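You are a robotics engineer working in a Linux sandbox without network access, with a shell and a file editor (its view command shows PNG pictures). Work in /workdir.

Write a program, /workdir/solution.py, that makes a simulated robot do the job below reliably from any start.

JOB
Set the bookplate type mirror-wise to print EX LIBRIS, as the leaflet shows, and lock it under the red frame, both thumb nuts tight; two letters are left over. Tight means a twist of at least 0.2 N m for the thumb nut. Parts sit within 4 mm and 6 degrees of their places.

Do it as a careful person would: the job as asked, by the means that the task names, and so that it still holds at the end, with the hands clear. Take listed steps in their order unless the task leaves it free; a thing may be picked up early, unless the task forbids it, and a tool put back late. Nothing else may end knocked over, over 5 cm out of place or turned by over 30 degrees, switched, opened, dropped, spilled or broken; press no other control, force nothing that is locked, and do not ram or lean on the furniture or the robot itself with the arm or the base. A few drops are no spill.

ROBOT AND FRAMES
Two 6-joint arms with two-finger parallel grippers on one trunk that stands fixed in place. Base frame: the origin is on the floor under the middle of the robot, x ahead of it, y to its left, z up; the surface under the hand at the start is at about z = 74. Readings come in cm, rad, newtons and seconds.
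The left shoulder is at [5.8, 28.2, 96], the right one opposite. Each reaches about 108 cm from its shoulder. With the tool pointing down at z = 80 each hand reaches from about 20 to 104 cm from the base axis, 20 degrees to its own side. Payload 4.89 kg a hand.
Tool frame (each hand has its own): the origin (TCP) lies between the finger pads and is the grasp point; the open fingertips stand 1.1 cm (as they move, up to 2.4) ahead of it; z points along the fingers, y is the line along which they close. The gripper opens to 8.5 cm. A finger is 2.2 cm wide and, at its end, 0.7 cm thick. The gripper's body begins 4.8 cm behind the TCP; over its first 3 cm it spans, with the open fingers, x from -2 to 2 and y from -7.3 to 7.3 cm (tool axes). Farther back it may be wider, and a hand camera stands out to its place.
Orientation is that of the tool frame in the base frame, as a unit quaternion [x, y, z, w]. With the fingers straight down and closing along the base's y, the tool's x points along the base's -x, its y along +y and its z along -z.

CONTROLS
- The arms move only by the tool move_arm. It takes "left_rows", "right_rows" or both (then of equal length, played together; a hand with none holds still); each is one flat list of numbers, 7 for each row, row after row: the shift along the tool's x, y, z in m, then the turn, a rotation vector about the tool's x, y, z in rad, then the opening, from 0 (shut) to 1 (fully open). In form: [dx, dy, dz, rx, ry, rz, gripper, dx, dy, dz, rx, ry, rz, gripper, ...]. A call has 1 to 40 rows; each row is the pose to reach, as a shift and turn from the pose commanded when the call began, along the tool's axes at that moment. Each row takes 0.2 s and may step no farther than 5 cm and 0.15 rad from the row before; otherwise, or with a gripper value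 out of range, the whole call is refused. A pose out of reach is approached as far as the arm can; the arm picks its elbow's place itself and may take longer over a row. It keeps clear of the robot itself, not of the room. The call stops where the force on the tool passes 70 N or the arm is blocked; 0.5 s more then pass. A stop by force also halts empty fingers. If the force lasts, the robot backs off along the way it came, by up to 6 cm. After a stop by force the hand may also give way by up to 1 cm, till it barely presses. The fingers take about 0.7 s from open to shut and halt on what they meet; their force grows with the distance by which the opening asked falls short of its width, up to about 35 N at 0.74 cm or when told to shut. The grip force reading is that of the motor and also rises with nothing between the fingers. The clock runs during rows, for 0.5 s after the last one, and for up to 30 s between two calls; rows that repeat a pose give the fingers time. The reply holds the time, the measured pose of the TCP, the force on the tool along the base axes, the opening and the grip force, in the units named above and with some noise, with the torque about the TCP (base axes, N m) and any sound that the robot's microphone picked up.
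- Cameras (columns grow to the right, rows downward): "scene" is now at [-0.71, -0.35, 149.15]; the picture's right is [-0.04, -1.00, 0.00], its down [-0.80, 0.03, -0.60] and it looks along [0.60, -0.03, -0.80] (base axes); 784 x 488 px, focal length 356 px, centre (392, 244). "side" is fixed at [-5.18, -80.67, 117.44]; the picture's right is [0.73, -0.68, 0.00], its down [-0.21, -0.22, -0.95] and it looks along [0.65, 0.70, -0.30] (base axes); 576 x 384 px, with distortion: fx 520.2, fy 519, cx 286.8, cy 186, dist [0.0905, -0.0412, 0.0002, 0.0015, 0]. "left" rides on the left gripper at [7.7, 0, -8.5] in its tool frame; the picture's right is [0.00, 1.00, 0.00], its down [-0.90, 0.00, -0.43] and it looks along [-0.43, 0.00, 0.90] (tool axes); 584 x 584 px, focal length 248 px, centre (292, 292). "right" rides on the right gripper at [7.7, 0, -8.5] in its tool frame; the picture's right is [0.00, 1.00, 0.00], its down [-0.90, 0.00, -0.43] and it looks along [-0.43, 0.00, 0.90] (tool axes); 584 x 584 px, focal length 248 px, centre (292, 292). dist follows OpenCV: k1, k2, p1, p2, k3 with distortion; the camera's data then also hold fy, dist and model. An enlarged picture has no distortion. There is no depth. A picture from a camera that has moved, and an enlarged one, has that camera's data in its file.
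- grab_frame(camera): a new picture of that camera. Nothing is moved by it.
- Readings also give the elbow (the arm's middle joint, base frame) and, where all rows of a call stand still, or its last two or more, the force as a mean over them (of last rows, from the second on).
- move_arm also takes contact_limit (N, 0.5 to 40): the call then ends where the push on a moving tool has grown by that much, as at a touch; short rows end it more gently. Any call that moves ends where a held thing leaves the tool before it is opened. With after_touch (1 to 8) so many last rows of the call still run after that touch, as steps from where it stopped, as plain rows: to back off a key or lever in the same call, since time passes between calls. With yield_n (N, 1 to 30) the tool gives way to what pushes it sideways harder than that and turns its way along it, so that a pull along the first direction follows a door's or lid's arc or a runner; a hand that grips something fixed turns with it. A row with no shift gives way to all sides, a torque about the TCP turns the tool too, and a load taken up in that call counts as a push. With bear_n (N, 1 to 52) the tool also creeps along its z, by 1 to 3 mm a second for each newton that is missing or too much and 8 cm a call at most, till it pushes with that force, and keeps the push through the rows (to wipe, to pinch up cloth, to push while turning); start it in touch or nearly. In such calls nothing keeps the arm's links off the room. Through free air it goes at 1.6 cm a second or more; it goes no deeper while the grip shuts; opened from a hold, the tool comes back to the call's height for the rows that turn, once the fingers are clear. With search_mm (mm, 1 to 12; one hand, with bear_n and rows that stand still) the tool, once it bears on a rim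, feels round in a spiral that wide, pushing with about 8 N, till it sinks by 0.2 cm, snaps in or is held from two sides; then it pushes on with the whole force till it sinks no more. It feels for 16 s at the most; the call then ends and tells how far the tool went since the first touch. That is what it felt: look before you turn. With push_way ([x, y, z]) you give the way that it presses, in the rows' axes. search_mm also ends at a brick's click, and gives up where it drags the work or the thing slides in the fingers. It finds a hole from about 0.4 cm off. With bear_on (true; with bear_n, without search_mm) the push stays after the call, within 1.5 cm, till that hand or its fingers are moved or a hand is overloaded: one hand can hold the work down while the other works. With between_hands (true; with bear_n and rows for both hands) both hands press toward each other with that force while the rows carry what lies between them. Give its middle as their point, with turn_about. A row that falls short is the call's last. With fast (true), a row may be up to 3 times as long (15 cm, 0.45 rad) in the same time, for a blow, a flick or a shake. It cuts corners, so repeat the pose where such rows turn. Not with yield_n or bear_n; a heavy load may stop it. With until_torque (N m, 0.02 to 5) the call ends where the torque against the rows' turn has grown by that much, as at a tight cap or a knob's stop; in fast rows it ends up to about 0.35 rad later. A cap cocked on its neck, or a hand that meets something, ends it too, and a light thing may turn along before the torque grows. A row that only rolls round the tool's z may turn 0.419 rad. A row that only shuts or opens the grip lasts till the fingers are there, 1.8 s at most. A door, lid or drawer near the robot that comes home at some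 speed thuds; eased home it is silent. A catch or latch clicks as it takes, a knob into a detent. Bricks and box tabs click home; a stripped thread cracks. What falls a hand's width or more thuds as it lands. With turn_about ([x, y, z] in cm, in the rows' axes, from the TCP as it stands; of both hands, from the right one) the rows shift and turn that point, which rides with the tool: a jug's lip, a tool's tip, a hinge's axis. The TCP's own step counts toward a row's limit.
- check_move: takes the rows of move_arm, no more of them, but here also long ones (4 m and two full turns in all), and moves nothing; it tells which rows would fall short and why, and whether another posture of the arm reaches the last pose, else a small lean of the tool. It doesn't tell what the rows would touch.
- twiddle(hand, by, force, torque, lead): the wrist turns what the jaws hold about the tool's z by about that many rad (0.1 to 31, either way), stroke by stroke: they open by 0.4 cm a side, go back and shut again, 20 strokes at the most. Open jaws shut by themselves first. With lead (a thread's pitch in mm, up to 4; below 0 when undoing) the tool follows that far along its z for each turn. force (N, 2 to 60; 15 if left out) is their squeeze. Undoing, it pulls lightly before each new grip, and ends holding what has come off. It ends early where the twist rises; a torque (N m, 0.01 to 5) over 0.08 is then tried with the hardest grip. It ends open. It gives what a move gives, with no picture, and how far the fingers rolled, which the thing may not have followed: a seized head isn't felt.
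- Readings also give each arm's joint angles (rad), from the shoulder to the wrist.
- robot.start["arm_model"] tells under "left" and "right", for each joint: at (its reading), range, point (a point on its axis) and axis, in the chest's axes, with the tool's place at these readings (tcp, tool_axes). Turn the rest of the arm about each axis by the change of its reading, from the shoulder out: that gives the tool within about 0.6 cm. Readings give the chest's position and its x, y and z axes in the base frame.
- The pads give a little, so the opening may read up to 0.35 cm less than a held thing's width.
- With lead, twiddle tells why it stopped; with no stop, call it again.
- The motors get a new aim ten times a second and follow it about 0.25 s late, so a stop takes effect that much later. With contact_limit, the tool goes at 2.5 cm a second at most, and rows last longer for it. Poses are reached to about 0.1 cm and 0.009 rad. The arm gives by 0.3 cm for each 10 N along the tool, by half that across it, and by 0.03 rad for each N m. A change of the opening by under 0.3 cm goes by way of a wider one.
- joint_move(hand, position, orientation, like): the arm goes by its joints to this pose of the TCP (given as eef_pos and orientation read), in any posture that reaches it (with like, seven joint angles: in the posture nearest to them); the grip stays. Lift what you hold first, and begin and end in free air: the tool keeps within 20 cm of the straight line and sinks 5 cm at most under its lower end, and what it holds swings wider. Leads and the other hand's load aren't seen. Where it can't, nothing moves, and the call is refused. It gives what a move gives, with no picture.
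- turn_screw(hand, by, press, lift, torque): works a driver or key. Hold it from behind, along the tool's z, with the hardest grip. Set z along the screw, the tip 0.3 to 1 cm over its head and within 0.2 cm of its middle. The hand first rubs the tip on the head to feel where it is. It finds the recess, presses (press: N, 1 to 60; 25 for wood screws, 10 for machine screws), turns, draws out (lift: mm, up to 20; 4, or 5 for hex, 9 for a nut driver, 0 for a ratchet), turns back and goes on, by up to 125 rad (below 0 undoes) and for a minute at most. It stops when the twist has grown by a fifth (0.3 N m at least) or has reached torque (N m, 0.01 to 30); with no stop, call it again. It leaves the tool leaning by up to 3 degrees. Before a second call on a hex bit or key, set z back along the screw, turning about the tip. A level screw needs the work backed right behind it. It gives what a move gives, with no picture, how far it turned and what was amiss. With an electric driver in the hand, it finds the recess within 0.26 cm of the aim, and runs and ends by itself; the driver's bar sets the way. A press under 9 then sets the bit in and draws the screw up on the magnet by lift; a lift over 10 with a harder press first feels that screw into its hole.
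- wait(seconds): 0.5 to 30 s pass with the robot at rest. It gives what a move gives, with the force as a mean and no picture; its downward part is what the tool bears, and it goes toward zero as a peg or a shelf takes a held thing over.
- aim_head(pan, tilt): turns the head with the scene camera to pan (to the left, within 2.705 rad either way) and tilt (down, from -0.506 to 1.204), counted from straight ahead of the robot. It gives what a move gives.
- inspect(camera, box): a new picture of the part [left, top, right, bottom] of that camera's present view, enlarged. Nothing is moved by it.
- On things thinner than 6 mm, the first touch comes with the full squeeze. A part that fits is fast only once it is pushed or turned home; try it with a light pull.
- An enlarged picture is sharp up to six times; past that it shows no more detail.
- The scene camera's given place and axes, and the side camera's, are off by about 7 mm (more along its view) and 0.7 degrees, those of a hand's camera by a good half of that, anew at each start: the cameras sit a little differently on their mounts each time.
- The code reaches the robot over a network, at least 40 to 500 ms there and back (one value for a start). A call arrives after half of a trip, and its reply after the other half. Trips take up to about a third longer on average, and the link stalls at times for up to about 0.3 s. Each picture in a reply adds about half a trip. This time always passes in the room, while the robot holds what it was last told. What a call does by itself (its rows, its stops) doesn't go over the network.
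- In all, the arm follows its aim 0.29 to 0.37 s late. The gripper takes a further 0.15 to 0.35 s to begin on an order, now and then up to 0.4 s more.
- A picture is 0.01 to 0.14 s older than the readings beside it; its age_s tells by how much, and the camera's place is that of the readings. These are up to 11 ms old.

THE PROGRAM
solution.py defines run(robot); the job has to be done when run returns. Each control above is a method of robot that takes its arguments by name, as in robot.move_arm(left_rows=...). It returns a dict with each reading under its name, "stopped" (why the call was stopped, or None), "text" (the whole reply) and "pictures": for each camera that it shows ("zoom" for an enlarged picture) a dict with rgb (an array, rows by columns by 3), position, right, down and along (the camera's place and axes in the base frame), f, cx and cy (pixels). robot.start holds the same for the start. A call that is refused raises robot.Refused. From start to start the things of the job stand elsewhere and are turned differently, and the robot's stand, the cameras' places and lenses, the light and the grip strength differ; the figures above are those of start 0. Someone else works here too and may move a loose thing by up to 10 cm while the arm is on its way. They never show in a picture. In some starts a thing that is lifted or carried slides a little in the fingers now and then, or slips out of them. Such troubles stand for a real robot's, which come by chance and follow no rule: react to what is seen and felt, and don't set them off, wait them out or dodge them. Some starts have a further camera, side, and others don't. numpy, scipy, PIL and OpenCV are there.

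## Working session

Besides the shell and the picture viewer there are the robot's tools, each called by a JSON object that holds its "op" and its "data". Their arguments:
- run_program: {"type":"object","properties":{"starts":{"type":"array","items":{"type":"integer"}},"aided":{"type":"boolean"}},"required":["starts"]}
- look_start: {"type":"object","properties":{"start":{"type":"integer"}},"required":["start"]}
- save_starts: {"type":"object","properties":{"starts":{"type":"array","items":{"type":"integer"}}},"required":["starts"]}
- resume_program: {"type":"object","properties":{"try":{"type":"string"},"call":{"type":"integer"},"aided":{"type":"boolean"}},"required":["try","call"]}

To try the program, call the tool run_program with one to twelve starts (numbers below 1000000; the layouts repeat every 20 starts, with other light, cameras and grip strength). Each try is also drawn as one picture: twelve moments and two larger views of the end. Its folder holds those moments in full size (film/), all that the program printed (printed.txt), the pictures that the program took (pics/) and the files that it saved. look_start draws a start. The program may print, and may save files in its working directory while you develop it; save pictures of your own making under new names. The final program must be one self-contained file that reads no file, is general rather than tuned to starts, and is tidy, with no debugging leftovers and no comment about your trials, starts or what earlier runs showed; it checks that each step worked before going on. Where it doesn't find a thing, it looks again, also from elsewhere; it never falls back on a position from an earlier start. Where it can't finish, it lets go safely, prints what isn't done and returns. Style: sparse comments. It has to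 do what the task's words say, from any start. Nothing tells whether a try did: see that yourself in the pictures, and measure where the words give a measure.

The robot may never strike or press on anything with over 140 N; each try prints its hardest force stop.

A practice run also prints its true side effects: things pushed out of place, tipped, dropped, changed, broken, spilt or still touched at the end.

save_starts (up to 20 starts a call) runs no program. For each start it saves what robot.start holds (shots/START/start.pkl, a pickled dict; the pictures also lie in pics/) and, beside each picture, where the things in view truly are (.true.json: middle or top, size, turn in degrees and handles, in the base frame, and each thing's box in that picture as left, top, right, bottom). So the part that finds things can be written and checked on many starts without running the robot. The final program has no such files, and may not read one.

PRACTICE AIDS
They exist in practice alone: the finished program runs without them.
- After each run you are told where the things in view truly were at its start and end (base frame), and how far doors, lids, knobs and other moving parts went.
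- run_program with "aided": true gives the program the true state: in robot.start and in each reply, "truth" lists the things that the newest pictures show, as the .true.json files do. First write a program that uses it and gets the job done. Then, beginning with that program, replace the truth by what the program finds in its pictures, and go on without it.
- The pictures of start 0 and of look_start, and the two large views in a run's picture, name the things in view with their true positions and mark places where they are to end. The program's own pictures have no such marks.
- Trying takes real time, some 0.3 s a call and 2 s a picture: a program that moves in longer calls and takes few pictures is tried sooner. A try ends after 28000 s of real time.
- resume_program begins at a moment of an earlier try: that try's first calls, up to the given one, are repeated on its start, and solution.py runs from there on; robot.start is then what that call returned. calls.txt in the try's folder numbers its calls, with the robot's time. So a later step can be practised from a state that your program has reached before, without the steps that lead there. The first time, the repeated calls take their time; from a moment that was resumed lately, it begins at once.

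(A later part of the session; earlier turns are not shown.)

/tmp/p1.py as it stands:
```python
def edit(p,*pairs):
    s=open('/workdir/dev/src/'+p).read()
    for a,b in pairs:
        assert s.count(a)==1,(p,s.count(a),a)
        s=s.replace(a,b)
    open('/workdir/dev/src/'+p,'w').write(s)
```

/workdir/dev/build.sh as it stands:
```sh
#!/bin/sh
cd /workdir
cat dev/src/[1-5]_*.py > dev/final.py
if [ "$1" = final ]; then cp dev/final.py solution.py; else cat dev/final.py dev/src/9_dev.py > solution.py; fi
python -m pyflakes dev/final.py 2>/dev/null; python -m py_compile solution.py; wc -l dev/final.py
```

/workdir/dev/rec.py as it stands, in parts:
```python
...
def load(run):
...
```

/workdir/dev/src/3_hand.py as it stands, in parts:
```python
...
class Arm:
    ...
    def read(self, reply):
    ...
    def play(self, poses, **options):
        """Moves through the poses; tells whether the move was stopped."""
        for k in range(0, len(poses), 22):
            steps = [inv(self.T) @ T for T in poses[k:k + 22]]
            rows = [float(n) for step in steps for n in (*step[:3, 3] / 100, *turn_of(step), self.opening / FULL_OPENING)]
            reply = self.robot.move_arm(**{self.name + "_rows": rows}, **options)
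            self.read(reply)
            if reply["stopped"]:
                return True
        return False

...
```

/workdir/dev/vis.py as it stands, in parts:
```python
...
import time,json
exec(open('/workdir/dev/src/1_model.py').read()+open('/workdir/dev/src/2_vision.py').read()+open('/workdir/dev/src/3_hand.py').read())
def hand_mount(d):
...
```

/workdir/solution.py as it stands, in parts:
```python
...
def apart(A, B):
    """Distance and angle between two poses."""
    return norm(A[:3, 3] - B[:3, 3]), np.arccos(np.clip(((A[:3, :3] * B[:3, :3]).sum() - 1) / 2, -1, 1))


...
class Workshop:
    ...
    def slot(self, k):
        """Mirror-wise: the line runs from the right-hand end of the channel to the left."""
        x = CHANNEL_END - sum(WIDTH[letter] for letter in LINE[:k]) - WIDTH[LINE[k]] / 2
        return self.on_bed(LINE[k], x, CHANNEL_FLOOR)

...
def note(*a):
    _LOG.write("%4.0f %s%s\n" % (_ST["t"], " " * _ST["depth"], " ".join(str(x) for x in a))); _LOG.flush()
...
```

```bash
cd /workdir; sed -n 272,312p dev/src/5_job.py; ls runs | tail -8; head -20 runs/019_start107/dev.txt
```

```text
        for other in sorted(self.loose, key=lambda other: norm(other.centre - thing.centre)):
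            near = other is not thing and norm(other.centre - thing.centre) < thing.shape.radius + 4
            if near and other.kind not in SPARE and self.turning_plan(self.arm_for(other, []), other):
                return self.move_away(other)
        raise Trouble("there is no way to grip a part")

    def pick(self, arm, thing, goals, views):
        """Takes hold of a thing and returns its goal. If it cannot go straight there, it is only made handier."""
        for second_look in (True, False):
            plan = self.straight_plan(arm, thing, goals) or self.turning_plan(arm, thing)
            if not plan:
                return self.make_room(thing)
            grip, goal = plan
            above = backed(grip.tool, APPROACH)
            if np.greater(apart(arm.T, above), (0.4, 0.15)).any() or abs(arm.width - grip.opening) > 0.3:
                self.travel(arm, above, grip.opening)
            kind = thing.kind
            if second_look and self.examine(arm, thing, views) < 0.5:
                self.forget(thing)
            goals = goals if thing.kind == kind else []
        if not arm.press(grip.tool, 5, 0.4, 0.3):
            raise Trouble("the fingers met something on their way down")
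        arm.align(grip.tool)
        arm.set_fingers(0)
        if not -0.5 < arm.width - grip.width < 0.35:
            arm.release()
            raise Trouble("a grip missed")
        arm.load, arm.hold, arm.held_width = thing, inv(grip.tool) @ grip.thing, arm.width
        if goal is None:
            self.put_aside(arm)
        return goal

    def regard_load(self, arm, play):
        """Measures how the held thing sits in the fingers: it may turn, sag, and be off sideways by about the play."""
        load = arm.load
        view = arm.look(load.centre, load.shape.radius + 1.3).cut(load.centre, 1.3 * load.shape.radius + 1, 36)
        view = view.without(self.parts(load), load)
        closing = np.abs(arm.hold[1, :3]) > 0.7
        freedom = np.r_[np.where(closing, 0.05, (play, play, 0.5)), np.where(closing, 0.3, 0.006)]
        guesses = [Thing(load.kind, shifted(load.T, -sag * UP)) for sag in (0, 0.5, 1)]
        for guess in guesses:
017_start110
017_start111
018_start103
018_start108
018_start109
018_start85
019_start107
020_start107
   0   > survey #0
 710  found bed(73,-10,0|0.00) frame(78,-22,0|0.47) board(76,27,0|0.76) rest(74,-31,0|0.83) P(80,31,0|0.85) I(83,6,90|0.94) B(70,2,0|0.88) F(73,29,0|0.90) S(78,1,0|0.85) nut(69,-41,0|0.83) nut(64,4,0|0.92) front 37.5 back 104.3
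 710  > lay_frame #10
 727   exam1 #12 0.95 frame@[ 78.45 -21.5   76.03] tilt6 yaw-41.3 q0.95 | true lockin err[-0.05 -0.   -0.07] tilt16 yaw-41.0
 727   > pick #12 r frame@[ 78.45 -21.5   76.03] tilt6 yaw-41.3 q0.95  
 734    exam2 #16 0.97 frame@[ 78.56 -21.53  76.24] tilt16 yaw-41.2 q0.97 | true lockin err[ 0.06 -0.03  0.14] tilt16 yaw-41.0
 741    feel5 short -0.14 [-0.01  0.07 -0.15] F [0.0, -0.2, -0.3] 
 746    align [ 0.06  0.05 -0.04] 0.31
 752   hold #26 [0.05 0.07 0.08] [-0.    0.55  0.11] w 5.02 q0.97 | true lockin err[ 0.04 -0.05  0.13] tilt1 yaw16.0
 752   check_bed #27 bed[-0.01  0.06 -0.  ][-0.   -0.   -0.35]|0.82
 756   feel6 short -0.01 [-0.06  0.03 -0.  ] F [0.5, 0.5, 0.0] 
 760   align [-0.03  0.03 -0.01] 0.49
 764   feel5 short 0.36 [ 0.03 -0.04  0.36] F [0.5, 0.5, 0.8] stop
 768   check_bed #38 forme[ 0.04 -0.06 -0.  ][-0.    0.    0.38]|0.88
 768  > start_nut #38
 773   exam1 #40 0.92 nut@[64.34  4.44 74.76] tilt0 yaw-4.3 q0.92 | true thumb  err[ 0.04 -0.06  0.06] tilt0 yaw162.0
 773   > pick #40 r nut@[64.34  4.44 74.76] tilt0 yaw-4.3 q0.92  
 779    exam2 #44 0.85 nut@[64.35  4.44 74.75] tilt0 yaw-4.6 q0.85 | true thumb  err[ 0.05 -0.06  0.05] tilt0 yaw162.0
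 783    feel5 short -0.05 [ 0.02 -0.06 -0.05] F [0.1, 0.5, 0.2] 
 787    align [ 0.02 -0.04 -0.02] 0.31
```

```bash
cd /workdir; cat /tmp/p1.py; python - <<'E'
exec(open('/tmp/p1.py').read())
edit('3_hand.py',('''        """Moves through the poses; tells whether the move was stopped."""
        for k in range(0, len(poses), 22):
''','''        """Moves through the poses; tells whether the move was stopped or fell short."""
        for k in range(0, len(poses), 22):
            if np.greater(apart(self.T, poses[k]), (5, 0.15)).any():
                return True
'''))
E
dev/build.sh; cat >> solution.py <<'E'

_lw = looks_wrong
_lies = [2]
def looks_wrong(slot, view):
    r = _lw(slot, view)
    job = _ST["job"]
    if job.frame_laid and slot.kind == "S" and _lies[0]:
        _lies[0] -= 1
        note("LIE", r)
        return True
    return r
E
python -m py_compile solution.py; grep -n "def looks_wrong" -A22 dev/src/2_vision.py
```

```text
def edit(p,*pairs):
    s=open('/workdir/dev/src/'+p).read()
    for a,b in pairs:
        assert s.count(a)==1,(p,s.count(a),a)
        s=s.replace(a,b)
    open('/workdir/dev/src/'+p,'w').write(s)
1639 dev/final.py
417:def looks_wrong(block, view):
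418-    """Whether the view has a good sight of a place in the line and does not show that block there."""
419-    face = Thing("face " + block.kind, block.T)
420-    if not view.shows(carry(face.T, face.shape.corners)).all() or unit(view.T[:3, 3] - face.centre)[2] < 0.7:
421-        return False
422-    part = view.cut(face.centre, 2.2, 24)
423-    fit([face], [0.3 * flat(face)], [part], (0.45, 0.3, 0.15))
424-    return judged(face, [part]).quality < 0.45 or np.greater(apart(face.T, block.T), (0.33, 0.15)).any()
425-
426-
427-def blobs(view, colour):
428-    """The pixels at which the view shows patches of a colour that are of the size of a block or nut."""
429-    mask = (view.evidence[colour] > 0.2) & (view.seen > 0.9)
430-    mask = cv2.morphologyEx(mask.astype(np.uint8), cv2.MORPH_OPEN, np.ones((3, 3)))
431-    if colour == WOOD:
432-        mask |= cv2.morphologyEx(mask, cv2.MORPH_CLOSE, np.ones((7, 7))) & (view.evidence[INK] > -0.5)
433-    count, labels, stats, middles = cv2.connectedComponentsWithStats(mask)
434-    found = []
435-    for k in sorted(range(1, count), key=lambda k: -stats[k, cv2.CC_STAT_AREA]):
436-        area = stats[k, cv2.CC_STAT_AREA] / view.scale(view.ground(middles[k], TABLE + 1.5)) ** 2
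437-        if 1.5 < area < 50:
438-            pixels = np.argwhere(labels == k)[:, ::-1].astype(np.float32)
439-            parts = min(int(area / 15) + 1, 4)
```

{"op": "run_program", "data": {"starts": [101,104,106], "aided": true}}

```text
start 101: the program ran to its end; ended at 1193 s after 618 calls; force stops 0; side effects: none; picture: runs/021_start101/film.png
truly, at the start (base frame, cm): type bed middle [72.4, -2.3, 76.6], turned -63.0 degrees; letter e block middle [80.9, 31.3, 75.4], turned -61.0 degrees; letter x block middle [61.1, -8.9, 75.4], turned 93.0 degrees; star block middle [79.9, 18.3, 75.4], turned -164.0 degrees; letter l block middle [63.8, 10.9, 74.8], turned -8.0 degrees; letter i block middle [86.4, 41.7, 75.4], turned -179.0 degrees; letter b block middle [52.2, 46.9, 75.4], turned 36.0 degrees; letter r block middle [77.7, 43.4, 75.0], turned 89.0 degrees; letter i block middle [50.4, 33.6, 75.4], turned -172.0 degrees; letter s block middle [84.1, 22.7, 75.4], turned 179.0 degrees; locking frame middle [76.2, -33.9, 76.3], turned -89.0 degrees; thumb nut middle [61.2, -26.0, 74.7], turned 126.0 degrees; thumb nut middle [51.2, -26.0, 74.7], turned -96.0 degrees; letter f block middle [68.0, 29.3, 76.2], turned -90.0 degrees; letter p block middle [75.0, 31.6, 76.2], turned -90.0 degrees; frame rest middle [73.2, -34.0, 75.0], turned -89.0 degrees
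truly, at the end (base frame, cm): type bed middle [73.1, -2.1, 76.6], turned -63.0 degrees; letter e block middle [76.2, -8.1, 76.8], turned -63.0 degrees; letter x block middle [75.3, -6.4, 76.8], turned 117.0 degrees; star block middle [74.5, -4.8, 76.8], turned 117.0 degrees; letter l block middle [73.8, -3.4, 76.8], turned -62.0 degrees; letter i block middle [70.8, 2.4, 76.8], turned 117.0 degrees; letter b block middle [72.4, -0.7, 76.8], turned -63.0 degrees; letter r block middle [71.5, 1.0, 76.8], turned -63.0 degrees; letter i block middle [73.1, -2.1, 76.8], turned 117.0 degrees; letter s block middle [70.1, 3.7, 76.8], turned 117.0 degrees; locking frame middle [73.2, -2.2, 77.6], turned -63.0 degrees; thumb nut middle [61.2, -26.0, 74.7], turned 126.0 degrees; thumb nut middle [51.2, -26.0, 74.7], turned -96.0 degrees
Looking again: letter 9 of the line is not in its place
Looking again: a grip missed
Looking again: a grip missed
Looking again: a grip missed
Looking again: a grip missed
Looking again: a grip missed
Looking again: a grip missed
Looking again: a grip missed
Looking again: a grip missed
Looking again: a grip missed
Looking again: a grip missed
Looking again: a grip missed
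Looking again: a grip missed
Not done: letters S are not set; the frame is not on; 2 thumb nut(s) not tight
t 1192.4 real 1297

start 104: the program ran to its end; ended at 1262 s after 671 calls; force stops 0; side effects: none; picture: runs/021_start104/film.png
truly, at the start (base frame, cm): type bed middle [62.4, -9.0, 76.6], turned -102.0 degrees; letter e block middle [70.7, 19.8, 75.4], turned -42.0 degrees; letter x block middle [75.3, 20.2, 75.4], turned -5.0 degrees; star block middle [36.4, 35.2, 75.4], turned -119.0 degrees; letter l block middle [54.1, 41.8, 75.4], turned 72.0 degrees; letter i block middle [73.6, 29.5, 75.4], turned 87.0 degrees; letter b block middle [47.0, 26.9, 75.4], turned 3.0 degrees; letter r block middle [51.8, 20.6, 75.4], turned 62.0 degrees; letter i block middle [53.0, 5.7, 75.4], turned 147.0 degrees; letter s block middle [41.2, 7.6, 75.4], turned -43.0 degrees; locking frame middle [64.5, -36.0, 76.3], turned -90.0 degrees; thumb nut middle [49.0, -14.6, 74.7], turned -6.0 degrees; thumb nut middle [52.7, -49.1, 75.3], turned -53.0 degrees; letter f block middle [58.0, 24.3, 76.2], turned -90.0 degrees; letter p block middle [65.0, 26.6, 76.2], turned -90.0 degrees; type board middle [61.5, 22.0, 74.5], turned -90.0 degrees
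truly, at the end (base frame, cm): type bed middle [63.0, -9.2, 76.6], turned -102.0 degrees; letter e block middle [61.6, -15.7, 76.8], turned -102.0 degrees; letter x block middle [61.9, -13.9, 76.8], turned -102.0 degrees; star block middle [62.3, -12.1, 76.8], turned 78.0 degrees; letter l block middle [62.7, -10.6, 76.8], turned -102.0 degrees; letter i block middle [64.0, -4.2, 76.8], turned -102.0 degrees; letter b block middle [63.3, -7.7, 76.8], turned -102.0 degrees; letter r block middle [63.7, -5.8, 76.8], turned -102.0 degrees; letter i block middle [63.0, -9.2, 76.8], turned 78.0 degrees; letter s block middle [64.4, -2.8, 76.8], turned -102.0 degrees; locking frame middle [63.0, -9.3, 77.6], turned 78.0 degrees; thumb nut middle [49.0, -14.6, 74.7], turned -6.0 degrees; thumb nut middle [52.7, -49.1, 75.3], turned -53.0 degrees
Looking again: a part slipped out of the fingers
Looking again: a part slipped out of the fingers
Looking again: letter 9 of the line is not in its place
Looking again: a grip missed
Looking again: a grip missed
Looking again: a grip missed
Looking again: a grip missed
Looking again: a grip missed
Looking again: a grip missed
Looking again: a grip missed
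Looking again: a grip missed
Looking again: a grip missed
Looking again: a grip missed
Not done: letters S are not set; the frame is not on; 2 thumb nut(s) not tight
t 1262.1 real 1441

start 106: the program ran to its end; ended at 2306 s after 995 calls; force stops 0; side effects: none; picture: runs/021_start106/film.png
truly, at the start (base frame, cm): type bed middle [59.6, -8.6, 76.6], turned 153.0 degrees; letter e block middle [58.1, 18.6, 75.4], turned -179.0 degrees; letter x block middle [77.0, 11.1, 75.0], turned 19.0 degrees; star block middle [64.2, 36.1, 75.4], turned -45.0 degrees; letter l block middle [77.3, 31.4, 75.4], turned 86.0 degrees; letter i block middle [67.3, 29.7, 76.2], turned -17.0 degrees; letter b block middle [58.0, 24.4, 75.4], turned 106.0 degrees; letter r block middle [69.1, 38.0, 75.4], turned 14.0 degrees; letter i block middle [56.9, 4.4, 75.4], turned 91.0 degrees; letter s block middle [60.0, -24.6, 75.4], turned 162.0 degrees; locking frame middle [70.9, -41.4, 76.3], turned -96.0 degrees; thumb nut middle [53.3, -41.9, 74.7], turned -119.0 degrees; thumb nut middle [57.2, -33.2, 74.7], turned -142.0 degrees; letter f block middle [63.7, 19.3, 76.2], turned -88.0 degrees; type board middle [67.3, 17.2, 74.5], turned -88.0 degrees; frame rest middle [67.9, -41.1, 75.0], turned -96.0 degrees
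truly, at the end (base frame, cm): type bed middle [59.5, -8.8, 76.6], turned 153.0 degrees; letter e block middle [65.5, -11.9, 76.8], turned -27.0 degrees; letter x block middle [63.8, -11.0, 76.8], turned -27.0 degrees; star block middle [62.2, -10.2, 76.8], turned -27.0 degrees; letter l block middle [60.8, -9.5, 76.8], turned -27.0 degrees; letter i block middle [55.0, -6.6, 76.8], turned -27.0 degrees; letter b block middle [58.2, -8.2, 76.8], turned -27.0 degrees; letter r block middle [56.4, -7.3, 76.8], turned -27.0 degrees; letter i block middle [59.6, -8.8, 76.8], turned 153.0 degrees; letter s block middle [53.7, -5.9, 76.8], turned 153.0 degrees; locking frame middle [59.5, -8.8, 77.6], turned -27.0 degrees; thumb nut middle [50.6, -4.3, 78.7], turned -98.0 degrees; thumb nut middle [68.3, -13.3, 78.7], turned -169.0 degrees
Looking again: letter 9 of the line is not in its place
Looking again: a grip missed
Looking again: a grip missed
Looking again: a grip missed
Looking again: a grip missed
Looking again: a grip missed
Looking again: a grip missed
Looking again: a grip missed
Looking again: letter 7 of the line is not in its place
Looking again: a part slipped out of the fingers
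The forme is set and locked.
t 2306.2 real 2560
```

```bash
cd /workdir; for s in 101 104 106; do echo == $s; grep -n -B4 -A32 "LIE" runs/021_start$s/dev.txt | cut -c1-230 | head -50; done
```

```text
== 101
164- 687   align [-0.01 -0.02 -0.01] 0.40
165- 692   feel5 short 0.30 [-0.01  0.1   0.3 ] F [0.0, 0.0, 0.8] stop
166- 696  > review_line #358
167- 701   check_bed #360 forme[-0.11  0.04  0.  ][-0.   -0.    0.14]|0.92
168: 701   LIE False
169: 705   LIE False
170- 705   check_line #363 E+0.05-0.02+1|0.65 X+0.07-0.00-0|0.84 *+0.07+0.00+0|0.87 L+0.07-0.01-0|0.82 I+0.07-0.02-0|0.84 B+0.07+0.01-0|0.80 R+0.06-0.02-0|0.79 I+0.07+0.00-0|0.83 S+0.07+0.02+0|0.74 S+0.06-0.01+0|0.81
171- 705  TROUBLE letter 9 of the line is not in its place
172- 705   > survey #363
173- 712  found bed(72,-2,0|0.00) frame(73,-2,0|0.74) board(71,26,0|0.79) rest(73,-34,0|0.73) P(75,31,0|0.88) F(68,29,0|0.87) nut(61,-26,0|0.91) nut(51,-26,0|0.82) front 32.5 back 99.5
174- 726  exam1 #375 0.93 frame@[72.4  -2.32 77.74] tilt4 yaw-62.8 q0.93 | true lockin err[ 0.1  -0.12  0.14] tilt0 yaw-63.0
175- 726  > pick #375 l frame@[72.4  -2.32 77.74] tilt4 yaw-62.8 q0.93  
176- 732   exam2 #378 0.93 frame@[72.34 -2.28 77.8 ] tilt4 yaw-62.9 q0.95 | true lockin err[ 0.04 -0.08  0.2 ] tilt0 yaw-63.0
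177- 736   feel5 short 0.03 [-0.06 -0.01  0.02] F [0.2, 0.3, 0.1] 
178- 740   align [ 0.02 -0.03 -0.06] 0.13
179- 745  TROUBLE a grip missed
180- 745   > survey #384
181- 752  found bed(72,-2,0|0.00) frame(73,-2,0|0.76) board(71,26,0|0.79) rest(73,-34,0|0.73) P(75,31,0|0.88) F(68,29,0|0.87) nut(61,-26,0|0.91) nut(51,-26,0|0.82) front 32.5 back 99.5
182- 766  exam1 #396 0.93 frame@[72.48 -2.29 77.76] tilt4 yaw-63.0 q0.93 | true lockin err[-0.02 -0.09  0.16] tilt0 yaw-63.0
183- 766  > pick #396 l frame@[72.48 -2.29 77.76] tilt4 yaw-63.0 q0.93  
184- 772   exam2 #399 0.93 frame@[72.47 -2.31 77.82] tilt3 yaw-63.0 q0.95 | true lockin err[-0.03 -0.11  0.22] tilt0 yaw-63.0
185- 776   feel5 short -0.05 [ 0.06  0.15 -0.04] F [0.1, 0.6, -0.6] 
186- 781   align [-0.03  0.07 -0.01] 0.36
187- 786  TROUBLE a grip missed
188- 786   > survey #406
189- 793  found bed(72,-2,0|0.00) frame(73,-2,0|0.76) board(71,26,0|0.79) rest(73,-34,0|0.73) P(75,31,0|0.88) F(68,29,0|0.87) nut(61,-26,0|0.91) nut(51,-26,0|0.82) front 32.5 back 99.5
190- 806  exam1 #418 0.93 frame@[72.55 -2.3  77.75] tilt3 yaw-63.1 q0.93 | true lockin err[ 0.05 -0.    0.15] tilt0 yaw-63.0
191- 806  > pick #418 l frame@[72.55 -2.3  77.75] tilt3 yaw-63.1 q0.93  
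192- 812   exam2 #421 0.93 frame@[72.55 -2.31 77.79] tilt2 yaw-63.0 q0.95 | true lockin err[ 0.05 -0.01  0.19] tilt0 yaw-63.0
193- 816   feel5 short 0.07 [ 0.02 -0.01  0.07] F [0.7, -0.1, 0.5] 
194- 818   align [ 0.    0.02 -0.02] 0.18
195- 824  TROUBLE a grip missed
196- 824   > survey #426
197- 831  found bed(72,-2,0|0.00) frame(73,-2,0|0.76) board(71,26,0|0.79) rest(73,-34,0|0.73) P(75,31,0|0.88) F(68,29,0|0.87) nut(61,-26,0|0.91) nut(51,-26,0|0.82) front 32.5 back 99.5
198- 848  exam1 #438 0.93 frame@[72.59 -2.32 77.77] tilt4 yaw-63.0 q0.93 | true lockin err[-0.01 -0.02  0.17] tilt0 yaw-63.0
199- 848  > pick #438 l frame@[72.59 -2.32 77.77] tilt4 yaw-63.0 q0.93  
200- 854   exam2 #441 0.93 frame@[72.56 -2.32 77.79] tilt3 yaw-63.0 q0.95 | true lockin err[-0.04 -0.02  0.19] tilt0 yaw-63.0
201- 858   feel5 short -0.04 [ 0.2  -0.15 -0.02] F [0.5, -0.4, 0.1] 
== 104
205- 820   align [ 0.05  0.07 -0.01] 0.06
206- 824   feel5 short 0.32 [0.08 0.03 0.32] F [0.5, 0.4, 1.2] stop
207- 828  > review_line #440
208- 833   check_bed #442 forme[-0.06  0.04  0.  ][ 0.   -0.   -0.12]|0.89
209: 833   LIE False
210: 836   LIE False
211- 836   check_line #445 E+0.04-0.00+2|0.64 X+0.06+0.01-0|0.84 *+0.06-0.01+0|0.88 L+0.06-0.01-1|0.82 I+0.06+0.02-0|0.80 B+0.07-0.02-0|0.80 R+0.06-0.03+0|0.80 I+0.07-0.01+0|0.79 S+0.07+0.00+1|0.72 S+0.04+0.01-0|0.83
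212- 836  TROUBLE letter 9 of the line is not in its place
213- 836   > survey #445
214- 843  found bed(62,-8,0|0.00) frame(63,-9,0|0.77) board(61,22,0|0.79) rest(61,-36,0|0.75) P(65,26,0|0.85) F(58,24,0|0.86) nut(49,-14,0|0.85) nut(52,-48,90|0.57) front 25.0 back 89.9
215- 857  exam1 #457 0.93 frame@[62.36 -8.99 77.9 ] tilt4 yaw-102.2 q0.93 | true lockin err[-0.04 -0.09  0.3 ] tilt0 yaw78.0
216- 857  > pick #457 l frame@[62.36 -8.99 77.9 ] tilt4 yaw-102.2 q0.93  
217- 863   exam2 #460 0.92 frame@[62.39 -8.98 78.03] tilt5 yaw-102.1 q0.95 | true lockin err[-0.01 -0.08  0.43] tilt0 yaw78.0
218- 867   feel5 short 0.01 [ 0.04 -0.06  0.01] F [-0.3, 0.1, 0.4] 
219- 871   align [ 0.03  0.03 -0.01] 0.07
220- 874   STOP move_arm stopped in row 2 (left hand): the held thing left the tool; the commanded pose is now the measured one
221- 875  TROUBLE a grip missed
222- 875   > survey #467
223- 882  found bed(62,-8,0|0.00) frame(63,-9,0|0.76) board(61,22,0|0.79) rest(61,-36,0|0.75) P(65,26,0|0.85) F(58,24,0|0.86) nut(49,-14,0|0.85) nut(52,-48,90|0.59) front 25.0 back 89.9
224- 898  exam1 #479 0.92 frame@[62.35 -9.   77.96] tilt5 yaw-102.3 q0.92 | true lockin err[-0.05 -0.1   0.36] tilt0 yaw78.0
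225- 898  > pick #479 l frame@[62.35 -9.   77.96] tilt5 yaw-102.3 q0.92  
226- 906   exam2 #483 0.91 frame@[62.37 -8.98 78.02] tilt5 yaw-102.3 q0.95 | true lockin err[-0.03 -0.08  0.42] tilt0 yaw78.0
227- 909   feel5 short -0.01 [ 0.01 -0.06 -0.01] F [-0.2, -0.9, -0.2] 
228- 914   align [ 0.15  0.02 -0.02] 0.41
229- 918  TROUBLE a grip missed
230- 918   > survey #490
231- 924  found bed(62,-8,0|0.00) frame(63,-9,0|0.77) board(61,22,0|0.79) rest(61,-36,0|0.75) P(65,26,0|0.85) F(58,24,0|0.86) nut(49,-14,0|0.85) nut(52,-48,90|0.56) front 25.0 back 89.9
232- 938  exam1 #502 0.92 frame@[62.55 -8.99 77.84] tilt3 yaw-102.3 q0.92 | true lockin err[-0.05  0.01  0.24] tilt0 yaw78.0
233- 938  > pick #502 l frame@[62.55 -8.99 77.84] tilt3 yaw-102.3 q0.92  
234- 945   exam2 #505 0.91 frame@[62.56 -9.05 77.99] tilt3 yaw-102.2 q0.95 | true lockin err[-0.04 -0.05  0.39] tilt0 yaw78.0
235- 948   feel5 short 0.04 [ 0.06 -0.02  0.05] F [0.0, -0.3, 1.4] 
236- 950   align [-0.03  0.01 -0.05] 0.12
237- 954  TROUBLE a grip missed
238- 954   > survey #510
239- 963  found bed(62,-8,0|0.00) frame(64,-9,0|0.78) board(61,22,0|0.79) rest(61,-36,0|0.75) P(65,26,0|0.85) F(58,24,0|0.86) nut(49,-14,0|0.85) nut(52,-48,90|0.55) front 25.0 back 89.9
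240- 978  exam1 #523 0.92 frame@[62.68 -9.24 77.92] tilt2 yaw-102.3 q0.92 | true lockin err[-0.12 -0.14  0.32] tilt0 yaw78.0
241- 978  > pick #523 l frame@[62.68 -9.24 77.92] tilt2 yaw-102.3 q0.92  
242- 986   exam2 #527 0.92 frame@[62.71 -9.16 77.94] tilt2 yaw-102.3 q0.95 | true lockin err[-0.09 -0.06  0.34] tilt0 yaw78.0
== 106
178- 741   align [0.01 0.02 0.07] 0.27
179- 745   feel5 short 0.30 [-0.01  0.06  0.3 ] F [1.0, 1.0, 0.1] stop
180- 749  > review_line #377
181- 756   check_bed #380 forme[-0.07 -0.03  0.  ][-0.   -0.    0.08]|0.94
182: 756   LIE False
183: 760   LIE False
184- 760   check_line #383 E+0.05+0.02+1|0.66 X+0.06+0.02-0|0.84 *+0.06+0.02+0|0.87 L+0.07+0.03-1|0.82 I+0.07+0.02-0|0.80 B+0.07+0.02+0|0.77 R+0.07+0.01-0|0.77 I+0.07+0.02+0|0.77 S+0.07+0.02+0|0.69 S+0.07+0.02+0|0.84
185- 760  TROUBLE letter 9 of the line is not in its place
186- 760   > survey #383
187- 767  found bed(59,-8,0|0.00) frame(60,-8,0|0.85) board(67,17,0|0.78) rest(67,-41,0|0.77) P(70,21,0|0.83) F(63,19,0|0.84) nut(53,-41,0|0.87) nut(57,-33,0|0.88) front 28.0 back 95.9
188- 792  exam1 #395 0.96 frame@[59.66 -8.58 77.85] tilt2 yaw-27.2 q0.96 | true lockin err[0.16 0.02 0.25] tilt0 yaw-27.0
189- 792  > pick #395 l frame@[59.66 -8.58 77.85] tilt2 yaw-27.2 q0.96  
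190- 799   exam2 #399 0.95 frame@[59.63 -8.57 77.82] tilt2 yaw-27.2 q0.95 | true lockin err[0.13 0.03 0.22] tilt0 yaw-27.0
191- 805   feel5 short -0.20 [ 0.16  0.12 -0.2 ] F [0.0, 1.0, 0.5] 
192- 810   align [-0.08  0.02  0.04] 0.49
193- 815  TROUBLE a grip missed
194- 815   > survey #407
195- 822  found bed(59,-8,0|0.00) frame(60,-8,0|0.84) board(67,17,0|0.78) rest(67,-41,0|0.77) P(70,21,0|0.83) F(63,19,0|0.84) nut(53,-41,0|0.87) nut(57,-33,0|0.88) front 28.0 back 95.9
196- 842  exam1 #419 0.96 frame@[59.55 -8.67 77.86] tilt2 yaw-26.9 q0.96 | true lockin err[0.05 0.03 0.26] tilt0 yaw-27.0
197- 842  > pick #419 l frame@[59.55 -8.67 77.86] tilt2 yaw-26.9 q0.96  
198- 849   exam2 #423 0.95 frame@[59.63 -8.71 77.86] tilt2 yaw-26.9 q0.95 | true lockin err[ 0.13 -0.01  0.26] tilt0 yaw-27.0
199- 852   feel5 short 0.01 [0.05 0.06 0.01] F [0.7, -0.2, -0.6] 
200- 858   align [ 0.07 -0.04  0.04] 0.33
201- 863  TROUBLE a grip missed
202- 863   > survey #430
203- 870  found bed(59,-8,0|0.00) frame(60,-8,0|0.85) board(67,17,0|0.78) rest(67,-41,0|0.77) P(70,21,0|0.83) F(63,19,0|0.84) nut(53,-41,0|0.87) nut(57,-33,0|0.88) front 28.0 back 95.9
204- 892  exam1 #442 0.96 frame@[59.57 -8.68 77.91] tilt2 yaw-26.9 q0.96 | true lockin err[-0.03  0.02  0.31] tilt0 yaw-27.0
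205- 892  > pick #442 l frame@[59.57 -8.68 77.91] tilt2 yaw-26.9 q0.96  
206- 899   exam2 #446 0.95 frame@[59.62 -8.71 77.9 ] tilt2 yaw-26.9 q0.95 | true lockin err[ 0.02 -0.01  0.3 ] tilt0 yaw-27.0
207- 903   feel5 short -0.00 [ 0.28 -0.09 -0.01] F [1.0, 0.3, 1.0] 
208- 908   align [-0.02  0.    0.  ] 0.23
209- 913  TROUBLE a grip missed
210- 913   > survey #453
211- 920  found bed(59,-8,0|0.00) frame(60,-8,0|0.84) board(67,17,0|0.78) rest(67,-41,0|0.77) P(70,21,0|0.83) F(63,19,0|0.84) nut(53,-41,0|0.87) nut(57,-33,0|0.88) front 28.0 back 95.9
212- 943  exam1 #465 0.96 frame@[59.55 -8.73 77.95] tilt2 yaw-27.0 q0.96 | true lockin err[0.05 0.07 0.35] tilt0 yaw-27.0
213- 943  > pick #465 l frame@[59.55 -8.73 77.95] tilt2 yaw-27.0 q0.96  
214- 947   exam2 #468 0.95 frame@[59.6  -8.76 77.87] tilt2 yaw-27.0 q0.95 | true lockin err[0.1  0.04 0.27] tilt0 yaw-27.0
215- 951   feel5 short 0.09 [-0.02 -0.14  0.1 ] F [-0.2, -0.3, 0.5] 
```

```bash
cd /workdir; export OMP_NUM_THREADS=1; python - <<'E'
import pickle, numpy as np
for s,rng in ((101,range(378,386)),(104,range(460,468)),(106,range(399,408))):
    st,R=pickle.load(open(f'runs/021_start{s}/rec.pkl','rb'))
    for i in rng:
        n,k,r=R[i]
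        if 'left_eef_pos' in r: print(s,i+1,n,r['left_eef_pos'],r['left_grip_width'],r['left_grasp_force'],r['left_force'],r['stopped'], [round(b[6],2) for a,b in k.items() if 'rows' in a])
E
grep -n "def frame_pose" -A28 dev/src/2_vision.py; grep -n "BOSS_TOP\|FRAME_TOP\|BED_TOP" dev/src/1_model.py; grep -n "def bed_shape\|def frame_shape" -A16 dev/src/1_model.py
```

```text
101 379 move_arm [72.16, -2.35, 79.76] 6.27 0.1 [0.2, 0.3, 0.1] None [0.74]
101 380 move_arm [72.26, -2.35, 79.78] 6.27 0.1 [-0.7, -0.1, -0.1] None [0.74]
101 381 move_arm [72.27, -2.35, 79.7] 6.27 0.1 [0.3, -1.0, 0.7] None [0.74]
101 382 move_arm [72.24, -2.37, 79.68] 6.27 0.1 [-0.2, -0.3, 0.2] None [0.74]
101 383 move_arm [71.75, -2.67, 80.07] 3.48 28.9 [-15.0, -6.9, 8.8] None [0.0]
101 384 move_arm [71.84, -2.67, 80.09] 4.64 0.0 [0.3, 0.4, 0.9] None [0.54]
101 385 move_arm [42.01, 56.31, 111.7] 4.64 0.0 [-0.9, -0.2, -1.2] None [0.54]
101 386 move_arm [41.95, 55.94, 111.93] 4.64 0.0 [0.1, -0.2, -0.4] None [0.54]
104 461 move_arm [62.27, -9.01, 79.97] 6.34 0.0 [-0.3, 0.1, 0.4] None [0.74]
104 462 move_arm [62.27, -9.0, 79.97] 6.34 0.1 [-0.6, 0.3, 0.0] None [0.74]
104 463 move_arm [62.15, -8.9, 79.96] 6.34 0.0 [-0.3, 0.5, -0.3] None [0.74]
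104 464 move_arm [62.26, -8.91, 79.95] 6.34 0.1 [0.8, 0.0, -0.2] None [0.74]
104 465 move_arm [62.26, -8.92, 79.95] 6.34 0.1 [0.1, -1.0, 0.3] None [0.74]
104 466 move_arm [62.07, -8.98, 80.65] 0.0 15.8 [0.2, 0.5, 1.7] stopped in row 2 (left hand): the held thing left the tool; the commanded pose is now the measured one [0.0]
104 467 move_arm [62.08, -8.95, 80.72] 1.13 0.4 [-0.6, 0.7, 2.0] None [0.13]
104 468 move_arm [43.24, 52.54, 110.29] 1.09 0.0 [-0.3, 0.3, 0.4] None [0.13]
106 400 move_arm [59.66, -8.49, 83.22] 6.28 0.0 [0.2, -0.5, 0.2] None [0.74]
106 401 move_arm [59.8, -8.43, 79.56] 6.28 0.1 [0.0, 1.0, 0.5] None [0.74]
106 402 move_arm [59.59, -8.51, 79.67] 6.28 0.0 [0.2, -0.1, 0.0] None [0.74]
106 403 move_arm [59.67, -8.52, 79.78] 6.28 0.0 [-0.3, -0.5, 1.2] None [0.74]
106 404 move_arm [59.67, -8.51, 79.77] 6.28 0.0 [0.0, 0.1, -0.3] None [0.74]
106 405 move_arm [59.56, -8.53, 79.8] 6.28 0.0 [-0.9, -0.1, 0.2] None [0.74]
106 406 move_arm [59.87, -8.07, 80.19] 3.45 37.3 [3.3, 15.5, 9.2] None [0.0]
106 407 move_arm [59.88, -8.04, 80.29] 4.51 0.0 [0.2, 0.2, -0.9] None [0.54]
106 408 move_arm [43.03, 52.09, 109.96] 4.51 0.0 [0.9, -0.5, 0.7] None [0.54]
398:def frame_pose(frame, views):
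399-    """The pose that best explains close views of the frame, which may lean on something."""
400-    tried, parts = [], [view.cut(frame.centre, 18, 12) for view in views]
401-    for lean in ((0, 0), (0.4, 0), (-0.4, 0), (0, 0.17), (0, -0.17), (0.8, 0), (-0.8, 0)):
402-        guess = Thing("frame", frame.T @ pose(turn=(*lean, 0)))
403-        slide([guess], views[-1].cut(frame.centre, 18, 6), 5 if len(views) == 1 else 0)
404-        fit([guess], [FREE * (1, 1, 1, 0.2, 0.2, 1)], views, (2, 1.5, 1, 0.6, 0.3, 0.15))
405-        tried.append((judged(guess, parts).quality - 0.05 * any(lean), guess.T))
406-        if guess.quality > 0.9:
407-            break
408-    return max(tried, key=lambda trial: trial[0])[1]
409-
410-
411-def judged(thing, views):
412-    support, most = np.mean([agreement(thing, view) for view in views], axis=0)
413-    thing.score, thing.quality = support, support / max(most, 1.0)
414-    return thing
415-
416-
417-def looks_wrong(block, view):
418-    """Whether the view has a good sight of a place in the line and does not show that block there."""
419-    face = Thing("face " + block.kind, block.T)
420-    if not view.shows(carry(face.T, face.shape.corners)).all() or unit(view.T[:3, 3] - face.centre)[2] < 0.7:
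421-        return False
422-    part = view.cut(face.centre, 2.2, 24)
423-    fit([face], [0.3 * flat(face)], [part], (0.45, 0.3, 0.15))
424-    return judged(face, [part]).quality < 0.45 or np.greater(apart(face.T, block.T), (0.33, 0.15)).any()
425-
426-
26:CHANNEL_FLOOR, BED_TOP, BOSS_TOP, FRAME_TOP, THREAD_START, STUD_TOP = 1.4, 2.1, 3.3, 3.9, 4.57, 5.1
189:BED_PRISMS = [([rectangle(11.6, 3.5)], 0.28, BED_TOP, STEEL), ([rectangle(9, 1)], 0, 0.28, IGNORED),
190:              ([rectangle(CHANNEL_END, 1.5)], BED_TOP, BED_TOP + 0.01, IGNORED),
191:              *(([circle(0.95, x)], BED_TOP, BOSS_TOP, IGNORED) for x in (STUD, -STUD)),
192:              *(([circle(0.4, x)], BOSS_TOP, STUD_TOP, IGNORED) for x in (STUD, -STUD))]
193:BED_BOXES = [box(-11.6, 11.6, -3.5, 3.5, 0, BED_TOP),
194:             *(box(x - r, x + r, -r, r, 0, top) for x in (STUD, -STUD) for r, top in ((0.9, BOSS_TOP), (0.3, STUD_TOP)))]
202:    frame=Shape([(FRAME_RINGS, 0, FRAME_TOP - BOSS_TOP, RED)], spacing=0.3),
204:    forme=Shape(BED_PRISMS + [(FRAME_RINGS, BOSS_TOP, FRAME_TOP, RED), ([rectangle(7.6, 1.1)], FRAME_TOP, 4.3, IGNORED)],
205:                BED_BOXES + [box(-11.4, 11.4, -2.5, 2.5, BOSS_TOP, FRAME_TOP)], spacing=0.3, rim=(31, 1.0)),
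```

```bash
cd /workdir; cat dev/src/1_model.py
```

```text
"""Sets the bookplate type mirror-wise, lays the red frame over it and tightens both thumb nuts.

Lengths are in cm, angles in rad, poses are 4 x 4 matrices in the base frame. Things are found by
fitting drawn models of them to the pictures; each hand camera is first calibrated on the type bed.
"""
import collections
import contextlib
import copy
import functools
import itertools

import cv2
import numpy as np
from scipy.optimize import linear_sum_assignment
from scipy.spatial.transform import Rotation

inv, norm, PI = np.linalg.inv, np.linalg.norm, np.pi

TABLE = 74.0
LINE = "EX*LIBRIS"
SPARE = "FP"
WIDTH = {"E": 1.7, "X": 2.1, "*": 1.5, "L": 1.6, "I": 1.2, "B": 1.9, "R": 2.0, "S": 1.8, "F": 1.4, "P": 2.2}
SYMMETRIC = "X*IS"

# Measures of the bed: heights above the table, distances from its middle.
CHANNEL_FLOOR, BED_TOP, BOSS_TOP, FRAME_TOP, THREAD_START, STUD_TOP = 1.4, 2.1, 3.3, 3.9, 4.57, 5.1
CHANNEL_END, STUD = 7.56, 9.9
BATTEN_TOP = 2.0


class Trouble(Exception):
    """A step did not work; it may be tried again."""


# ---------------------------------------------------------------- geometry

def pose(position=(0, 0, 0), turn=(0, 0, 0)):
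    T = np.eye(4)
    T[:3, :3] = cv2.Rodrigues(np.array(turn, float))[0]
    T[:3, 3] = position
    return T


def spin(angle):
    return pose(turn=(0, 0, angle))


def shifted(T, offset):
    return pose(offset) @ T


def carry(T, points):
    return np.asarray(points, float) @ T[:3, :3].T + T[:3, 3]


def turn_of(T):
    return Rotation.from_matrix(T[:3, :3]).as_rotvec()


def heading(T):
    return np.arctan2(T[1, 0], T[0, 0])


def wrap(angle):
    return (angle + PI) % (2 * PI) - PI


def unit(vector):
    return vector / max(norm(vector), 1e-9)


def swing(a, b):
    """The shortest turn that takes direction a to direction b."""
    axis = np.cross(a, b)
    return unit(axis) * np.arctan2(norm(axis), np.dot(a, b))


def apart(A, B):
    """Distance and angle between two poses."""
    return norm(A[:3, 3] - B[:3, 3]), np.arccos(np.clip(((A[:3, :3] * B[:3, :3]).sum() - 1) / 2, -1, 1))


def blend(A, B, share):
    return shifted(A @ pose(turn=share * turn_of(inv(A) @ B)), share * (B[:3, 3] - A[:3, 3]))


def box(x0, x1, y0, y1, z0, z1):
    low, high = np.array([x0, y0, z0], float), np.array([x1, y1, z1], float)
    return pose((low + high) / 2), (high - low) / 2


UP = np.array([0.0, 0.0, 1.0])
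DOWN = pose(turn=(0, PI, 0))
ON_SIDE, ON_END = pose(turn=(0, PI / 2, 0)), pose(turn=(PI / 2, 0, 0))


# ---------------------------------------------------------------- models

WOOD, INK, BRASS, RED, BROWN, STEEL, PAPER, IGNORED = range(1, 9)


def rectangle(x, y):
    return np.array([(x, y), (-x, y), (-x, -y), (x, -y)], float)


def circle(radius, x=0.0, sides=14):
    a = np.arange(sides) * 2 * PI / sides
    return np.c_[x + radius * np.cos(a), radius * np.sin(a)]


def bowl(stem, left, top, bottom):
    a = np.linspace(0, PI, 9)
    arc = np.c_[0.1 + (left - 0.1) * np.sin(a), (top + bottom) / 2 + (top - bottom) / 2 * np.cos(a)]
    return [(stem, top), *arc, (stem, bottom)]


def glyph(letter):
    """The outline rings of a mirrored letter, from the middle lines of its strokes."""
    if letter == "*":
        half = np.array([(0.6, 0), (0.13, 0.16), (0, 0.88), (-0.13, 0.16)])
        return [np.r_[half, -half]]
    h, edge = 0.73, WIDTH[letter] / 2 - 0.2
    stem = [(edge - 0.15, 0.88), (edge - 0.15, -0.88)]
    curve = np.array([(-0.6, 0.43), (-0.35, 0.65), (0, h), (0.35, 0.65), (0.52, 0.5), (0.55, 0.35), (0.47, 0.19),
                      (0.28, 0.06)])
    strokes = {
        "E": [stem, [(edge, h), (-edge, h)], [(edge, 0), (-0.45, 0)], [(edge, -h), (-edge, -h)]],
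        "F": [stem, [(edge, h), (-edge, h)], [(edge, 0), (-0.36, 0)]],
        "L": [stem, [(edge, -h), (-edge, -h)]],
        "I": [[(0, h), (0, -h)], [(0.3, h), (-0.3, h)], [(0.3, -h), (-0.3, -h)]],
        "X": [[(0.73, 0.83), (-0.73, -0.83)], [(-0.73, 0.83), (0.73, -0.83)]],
        "B": [stem, bowl(edge, -0.61, h, 0), bowl(edge, -0.61, 0, -h)],
        "R": [stem, bowl(edge, -0.65, h, -0.03), [(0.07, -0.07), (-0.61, -0.79)]],
        "P": [stem, bowl(edge, -0.75, h, -0.12)],
        "S": [np.r_[curve, -curve[::-1]]],
    }[letter]
    canvas = np.zeros((177, 241), np.uint8)
    for stroke in strokes:
        points = np.array(stroke) * 100 + (120, 88)
            side = (b - a)[::-1] * (1, -1) * 15 / norm(b - a)
            cv2.fillConvexPoly(canvas, np.int32(np.round([a + side, b + side, b - side, a - side])), 1)
        for x, y in points[1:-1]:
            cv2.circle(canvas, (round(x), round(y)), 15, 1, -1)
    rings = cv2.findContours(canvas, cv2.RETR_LIST, cv2.CHAIN_APPROX_NONE)[0]
    return [(cv2.approxPolyDP(ring, 1.8, True)[::-1, 0] - (120, 88)) / 100 for ring in rings]


class Shape:
    """Prisms stacked along z, each (rings, bottom, top, colour), with the solid to the left of each ring."""

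    def __init__(self, prisms, boxes=None, spacing=0.2, rim=(13, 0.5), edgeless=IGNORED):
        self.prisms, self.rim = prisms, rim
        self.colours = [c for c in dict.fromkeys(p[3] for p in prisms) if c != IGNORED]
        self.corners = np.array([(x, y, z) for rings, z0, z1, _ in prisms for x, y in rings[0] for z in (z0, z1)])
        low, high = self.corners.min(0), self.corners.max(0)
        self.middle, self.radius = (low + high) / 2, norm(high - low) / 2
        self.boxes = boxes or [(pose(self.middle), (high - low) / 2)]
        edges = []
        for rings, z0, z1, colour in prisms:
            for ring in rings if colour != edgeless else []:
                sides = np.roll(ring, -1, 0) - ring
                out = np.c_[sides[:, 1], -sides[:, 0], 0 * sides[:, 0]] / norm(sides, axis=1)[:, None]
                for i, (corner, side) in enumerate(zip(ring, sides)):
                    for start, step, face in (((*corner, z0), (*side, 0), -UP), ((*corner, z1), (*side, 0), UP),
                                              ((*corner, z0), (0, 0, z1 - z0), out[i - 1])):
                        count = int(norm(step) / spacing + 0.4)
                        edges += [(*(start + np.array(step) * (k + 0.5) / count), *(step / norm(step)), *out[i], *face,
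                                   colour) for k in range(count)]
        self.points, self.tangents, self.face_a, self.face_b, colour = np.split(np.array(edges), [3, 6, 9, 12], 1)
        self.edge_colour = colour[:, 0].astype(int)


def block_shape(letter):
    """Rounded edges make a block look slightly smaller than it is."""
    w, e = WIDTH[letter] / 2, 0.025
    return Shape([([rectangle(w - e, 1.3 - e)], e, 1.9, WOOD), ([rectangle(w - e, 1.05 - e)], 1.9, 2.7, WOOD),
                  (glyph(letter), 2.7, 2.9, INK)], [box(-w, w, -1.3, 1.3, 0, 2.9)])


def face_shape(letter):
    """What shows of a block in the line."""
    return Shape([([rectangle(WIDTH[letter] / 2, 1.0)], 2.69, 2.7, WOOD), (glyph(letter), 2.7, 2.9, INK)],
                 spacing=0.12, rim=(1, 0), edgeless=WOOD)


LEAN = pose(turn=(PI / 2 - 0.47, 0, 0))
FRAME_RINGS = [rectangle(11.4, 2.5), rectangle(7.65, 1.1)[::-1], circle(0.37, STUD)[::-1], circle(0.37, -STUD)[::-1]]
BED_PRISMS = [([rectangle(11.6, 3.5)], 0.28, BED_TOP, STEEL), ([rectangle(9, 1)], 0, 0.28, IGNORED),
              ([rectangle(CHANNEL_END, 1.5)], BED_TOP, BED_TOP + 0.01, IGNORED),
              *(([circle(0.95, x)], BED_TOP, BOSS_TOP, IGNORED) for x in (STUD, -STUD)),
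              *(([circle(0.4, x)], BOSS_TOP, STUD_TOP, IGNORED) for x in (STUD, -STUD))]
BED_BOXES = [box(-11.6, 11.6, -3.5, 3.5, 0, BED_TOP),
             *(box(x - r, x + r, -r, r, 0, top) for x in (STUD, -STUD) for r, top in ((0.9, BOSS_TOP), (0.3, STUD_TOP)))]

# The forme is the bed with the frame on it.
SHAPES = {letter: block_shape(letter) for letter in WIDTH}
SHAPES.update(
    {"face " + letter: face_shape(letter) for letter in LINE},
    nut=Shape([([circle(0.8)], 0, 0.5, BRASS), ([circle(1.39)], 0.5, 1.5, BRASS),
               ([circle(0.33)], -0.01, 0, INK), ([circle(0.33)], 1.5, 1.51, INK)], spacing=0.15),
    frame=Shape([(FRAME_RINGS, 0, FRAME_TOP - BOSS_TOP, RED)], spacing=0.3),
    bed=Shape(BED_PRISMS, BED_BOXES, spacing=0.35, rim=(31, 1.0)),
    forme=Shape(BED_PRISMS + [(FRAME_RINGS, BOSS_TOP, FRAME_TOP, RED), ([rectangle(7.6, 1.1)], FRAME_TOP, 4.3, IGNORED)],
                BED_BOXES + [box(-11.4, 11.4, -2.5, 2.5, BOSS_TOP, FRAME_TOP)], spacing=0.3, rim=(31, 1.0)),
    board=Shape([([rectangle(14, 6.5)], 0, 0.8, BROWN)],
                [box(-14, 14, -6.5, 6.5, 0, 0.8)]
                + [box(-13, 13, y - 0.2, y + 0.2, 0, 1.1) for y in (-5.25, -1.75, 1.75, 5.25)], spacing=0.4),
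    rest=Shape([([rectangle(12, 7)], 0, 0.8, BROWN)],
               [box(-12, 12, -7, 7, 0, 0.8)] + [box(x - 0.5, x + 0.5, -0.8, 6.8, 0, BATTEN_TOP) for x in (-4.7, 4.7)],
               spacing=0.4),
    leaflet=Shape([([rectangle(21, 14.85) + (0, 14.85)], -0.3, 0, PAPER)], [box(-21, 21, 0, 29.7, -12, 0)], spacing=0.6),
)


class Thing:
    def __init__(self, kind, T):
        self.kind, self.T = kind, T
        self.score, self.quality, self.scores = 0.0, 0.0, {}

    @property
    def shape(self):
        return SHAPES[self.kind]

    @property
    def centre(self):
        return carry(self.T, self.shape.middle)

    @property
    def bottom(self):
        return carry(self.T, self.shape.corners)[:, 2].min()

    @property
    def tilt(self):
        return np.arccos(np.clip(self.T[2, 2], -1, 1))


def resting(kind, turn, place, level):
    """A thing turned by the given pose, with its middle over the place and its lowest point on the level."""
    thing = Thing(kind, turn.copy())
    thing.T[:3, 3] += np.r_[place[:2] - thing.centre[:2], level - thing.bottom]
    return thing
```

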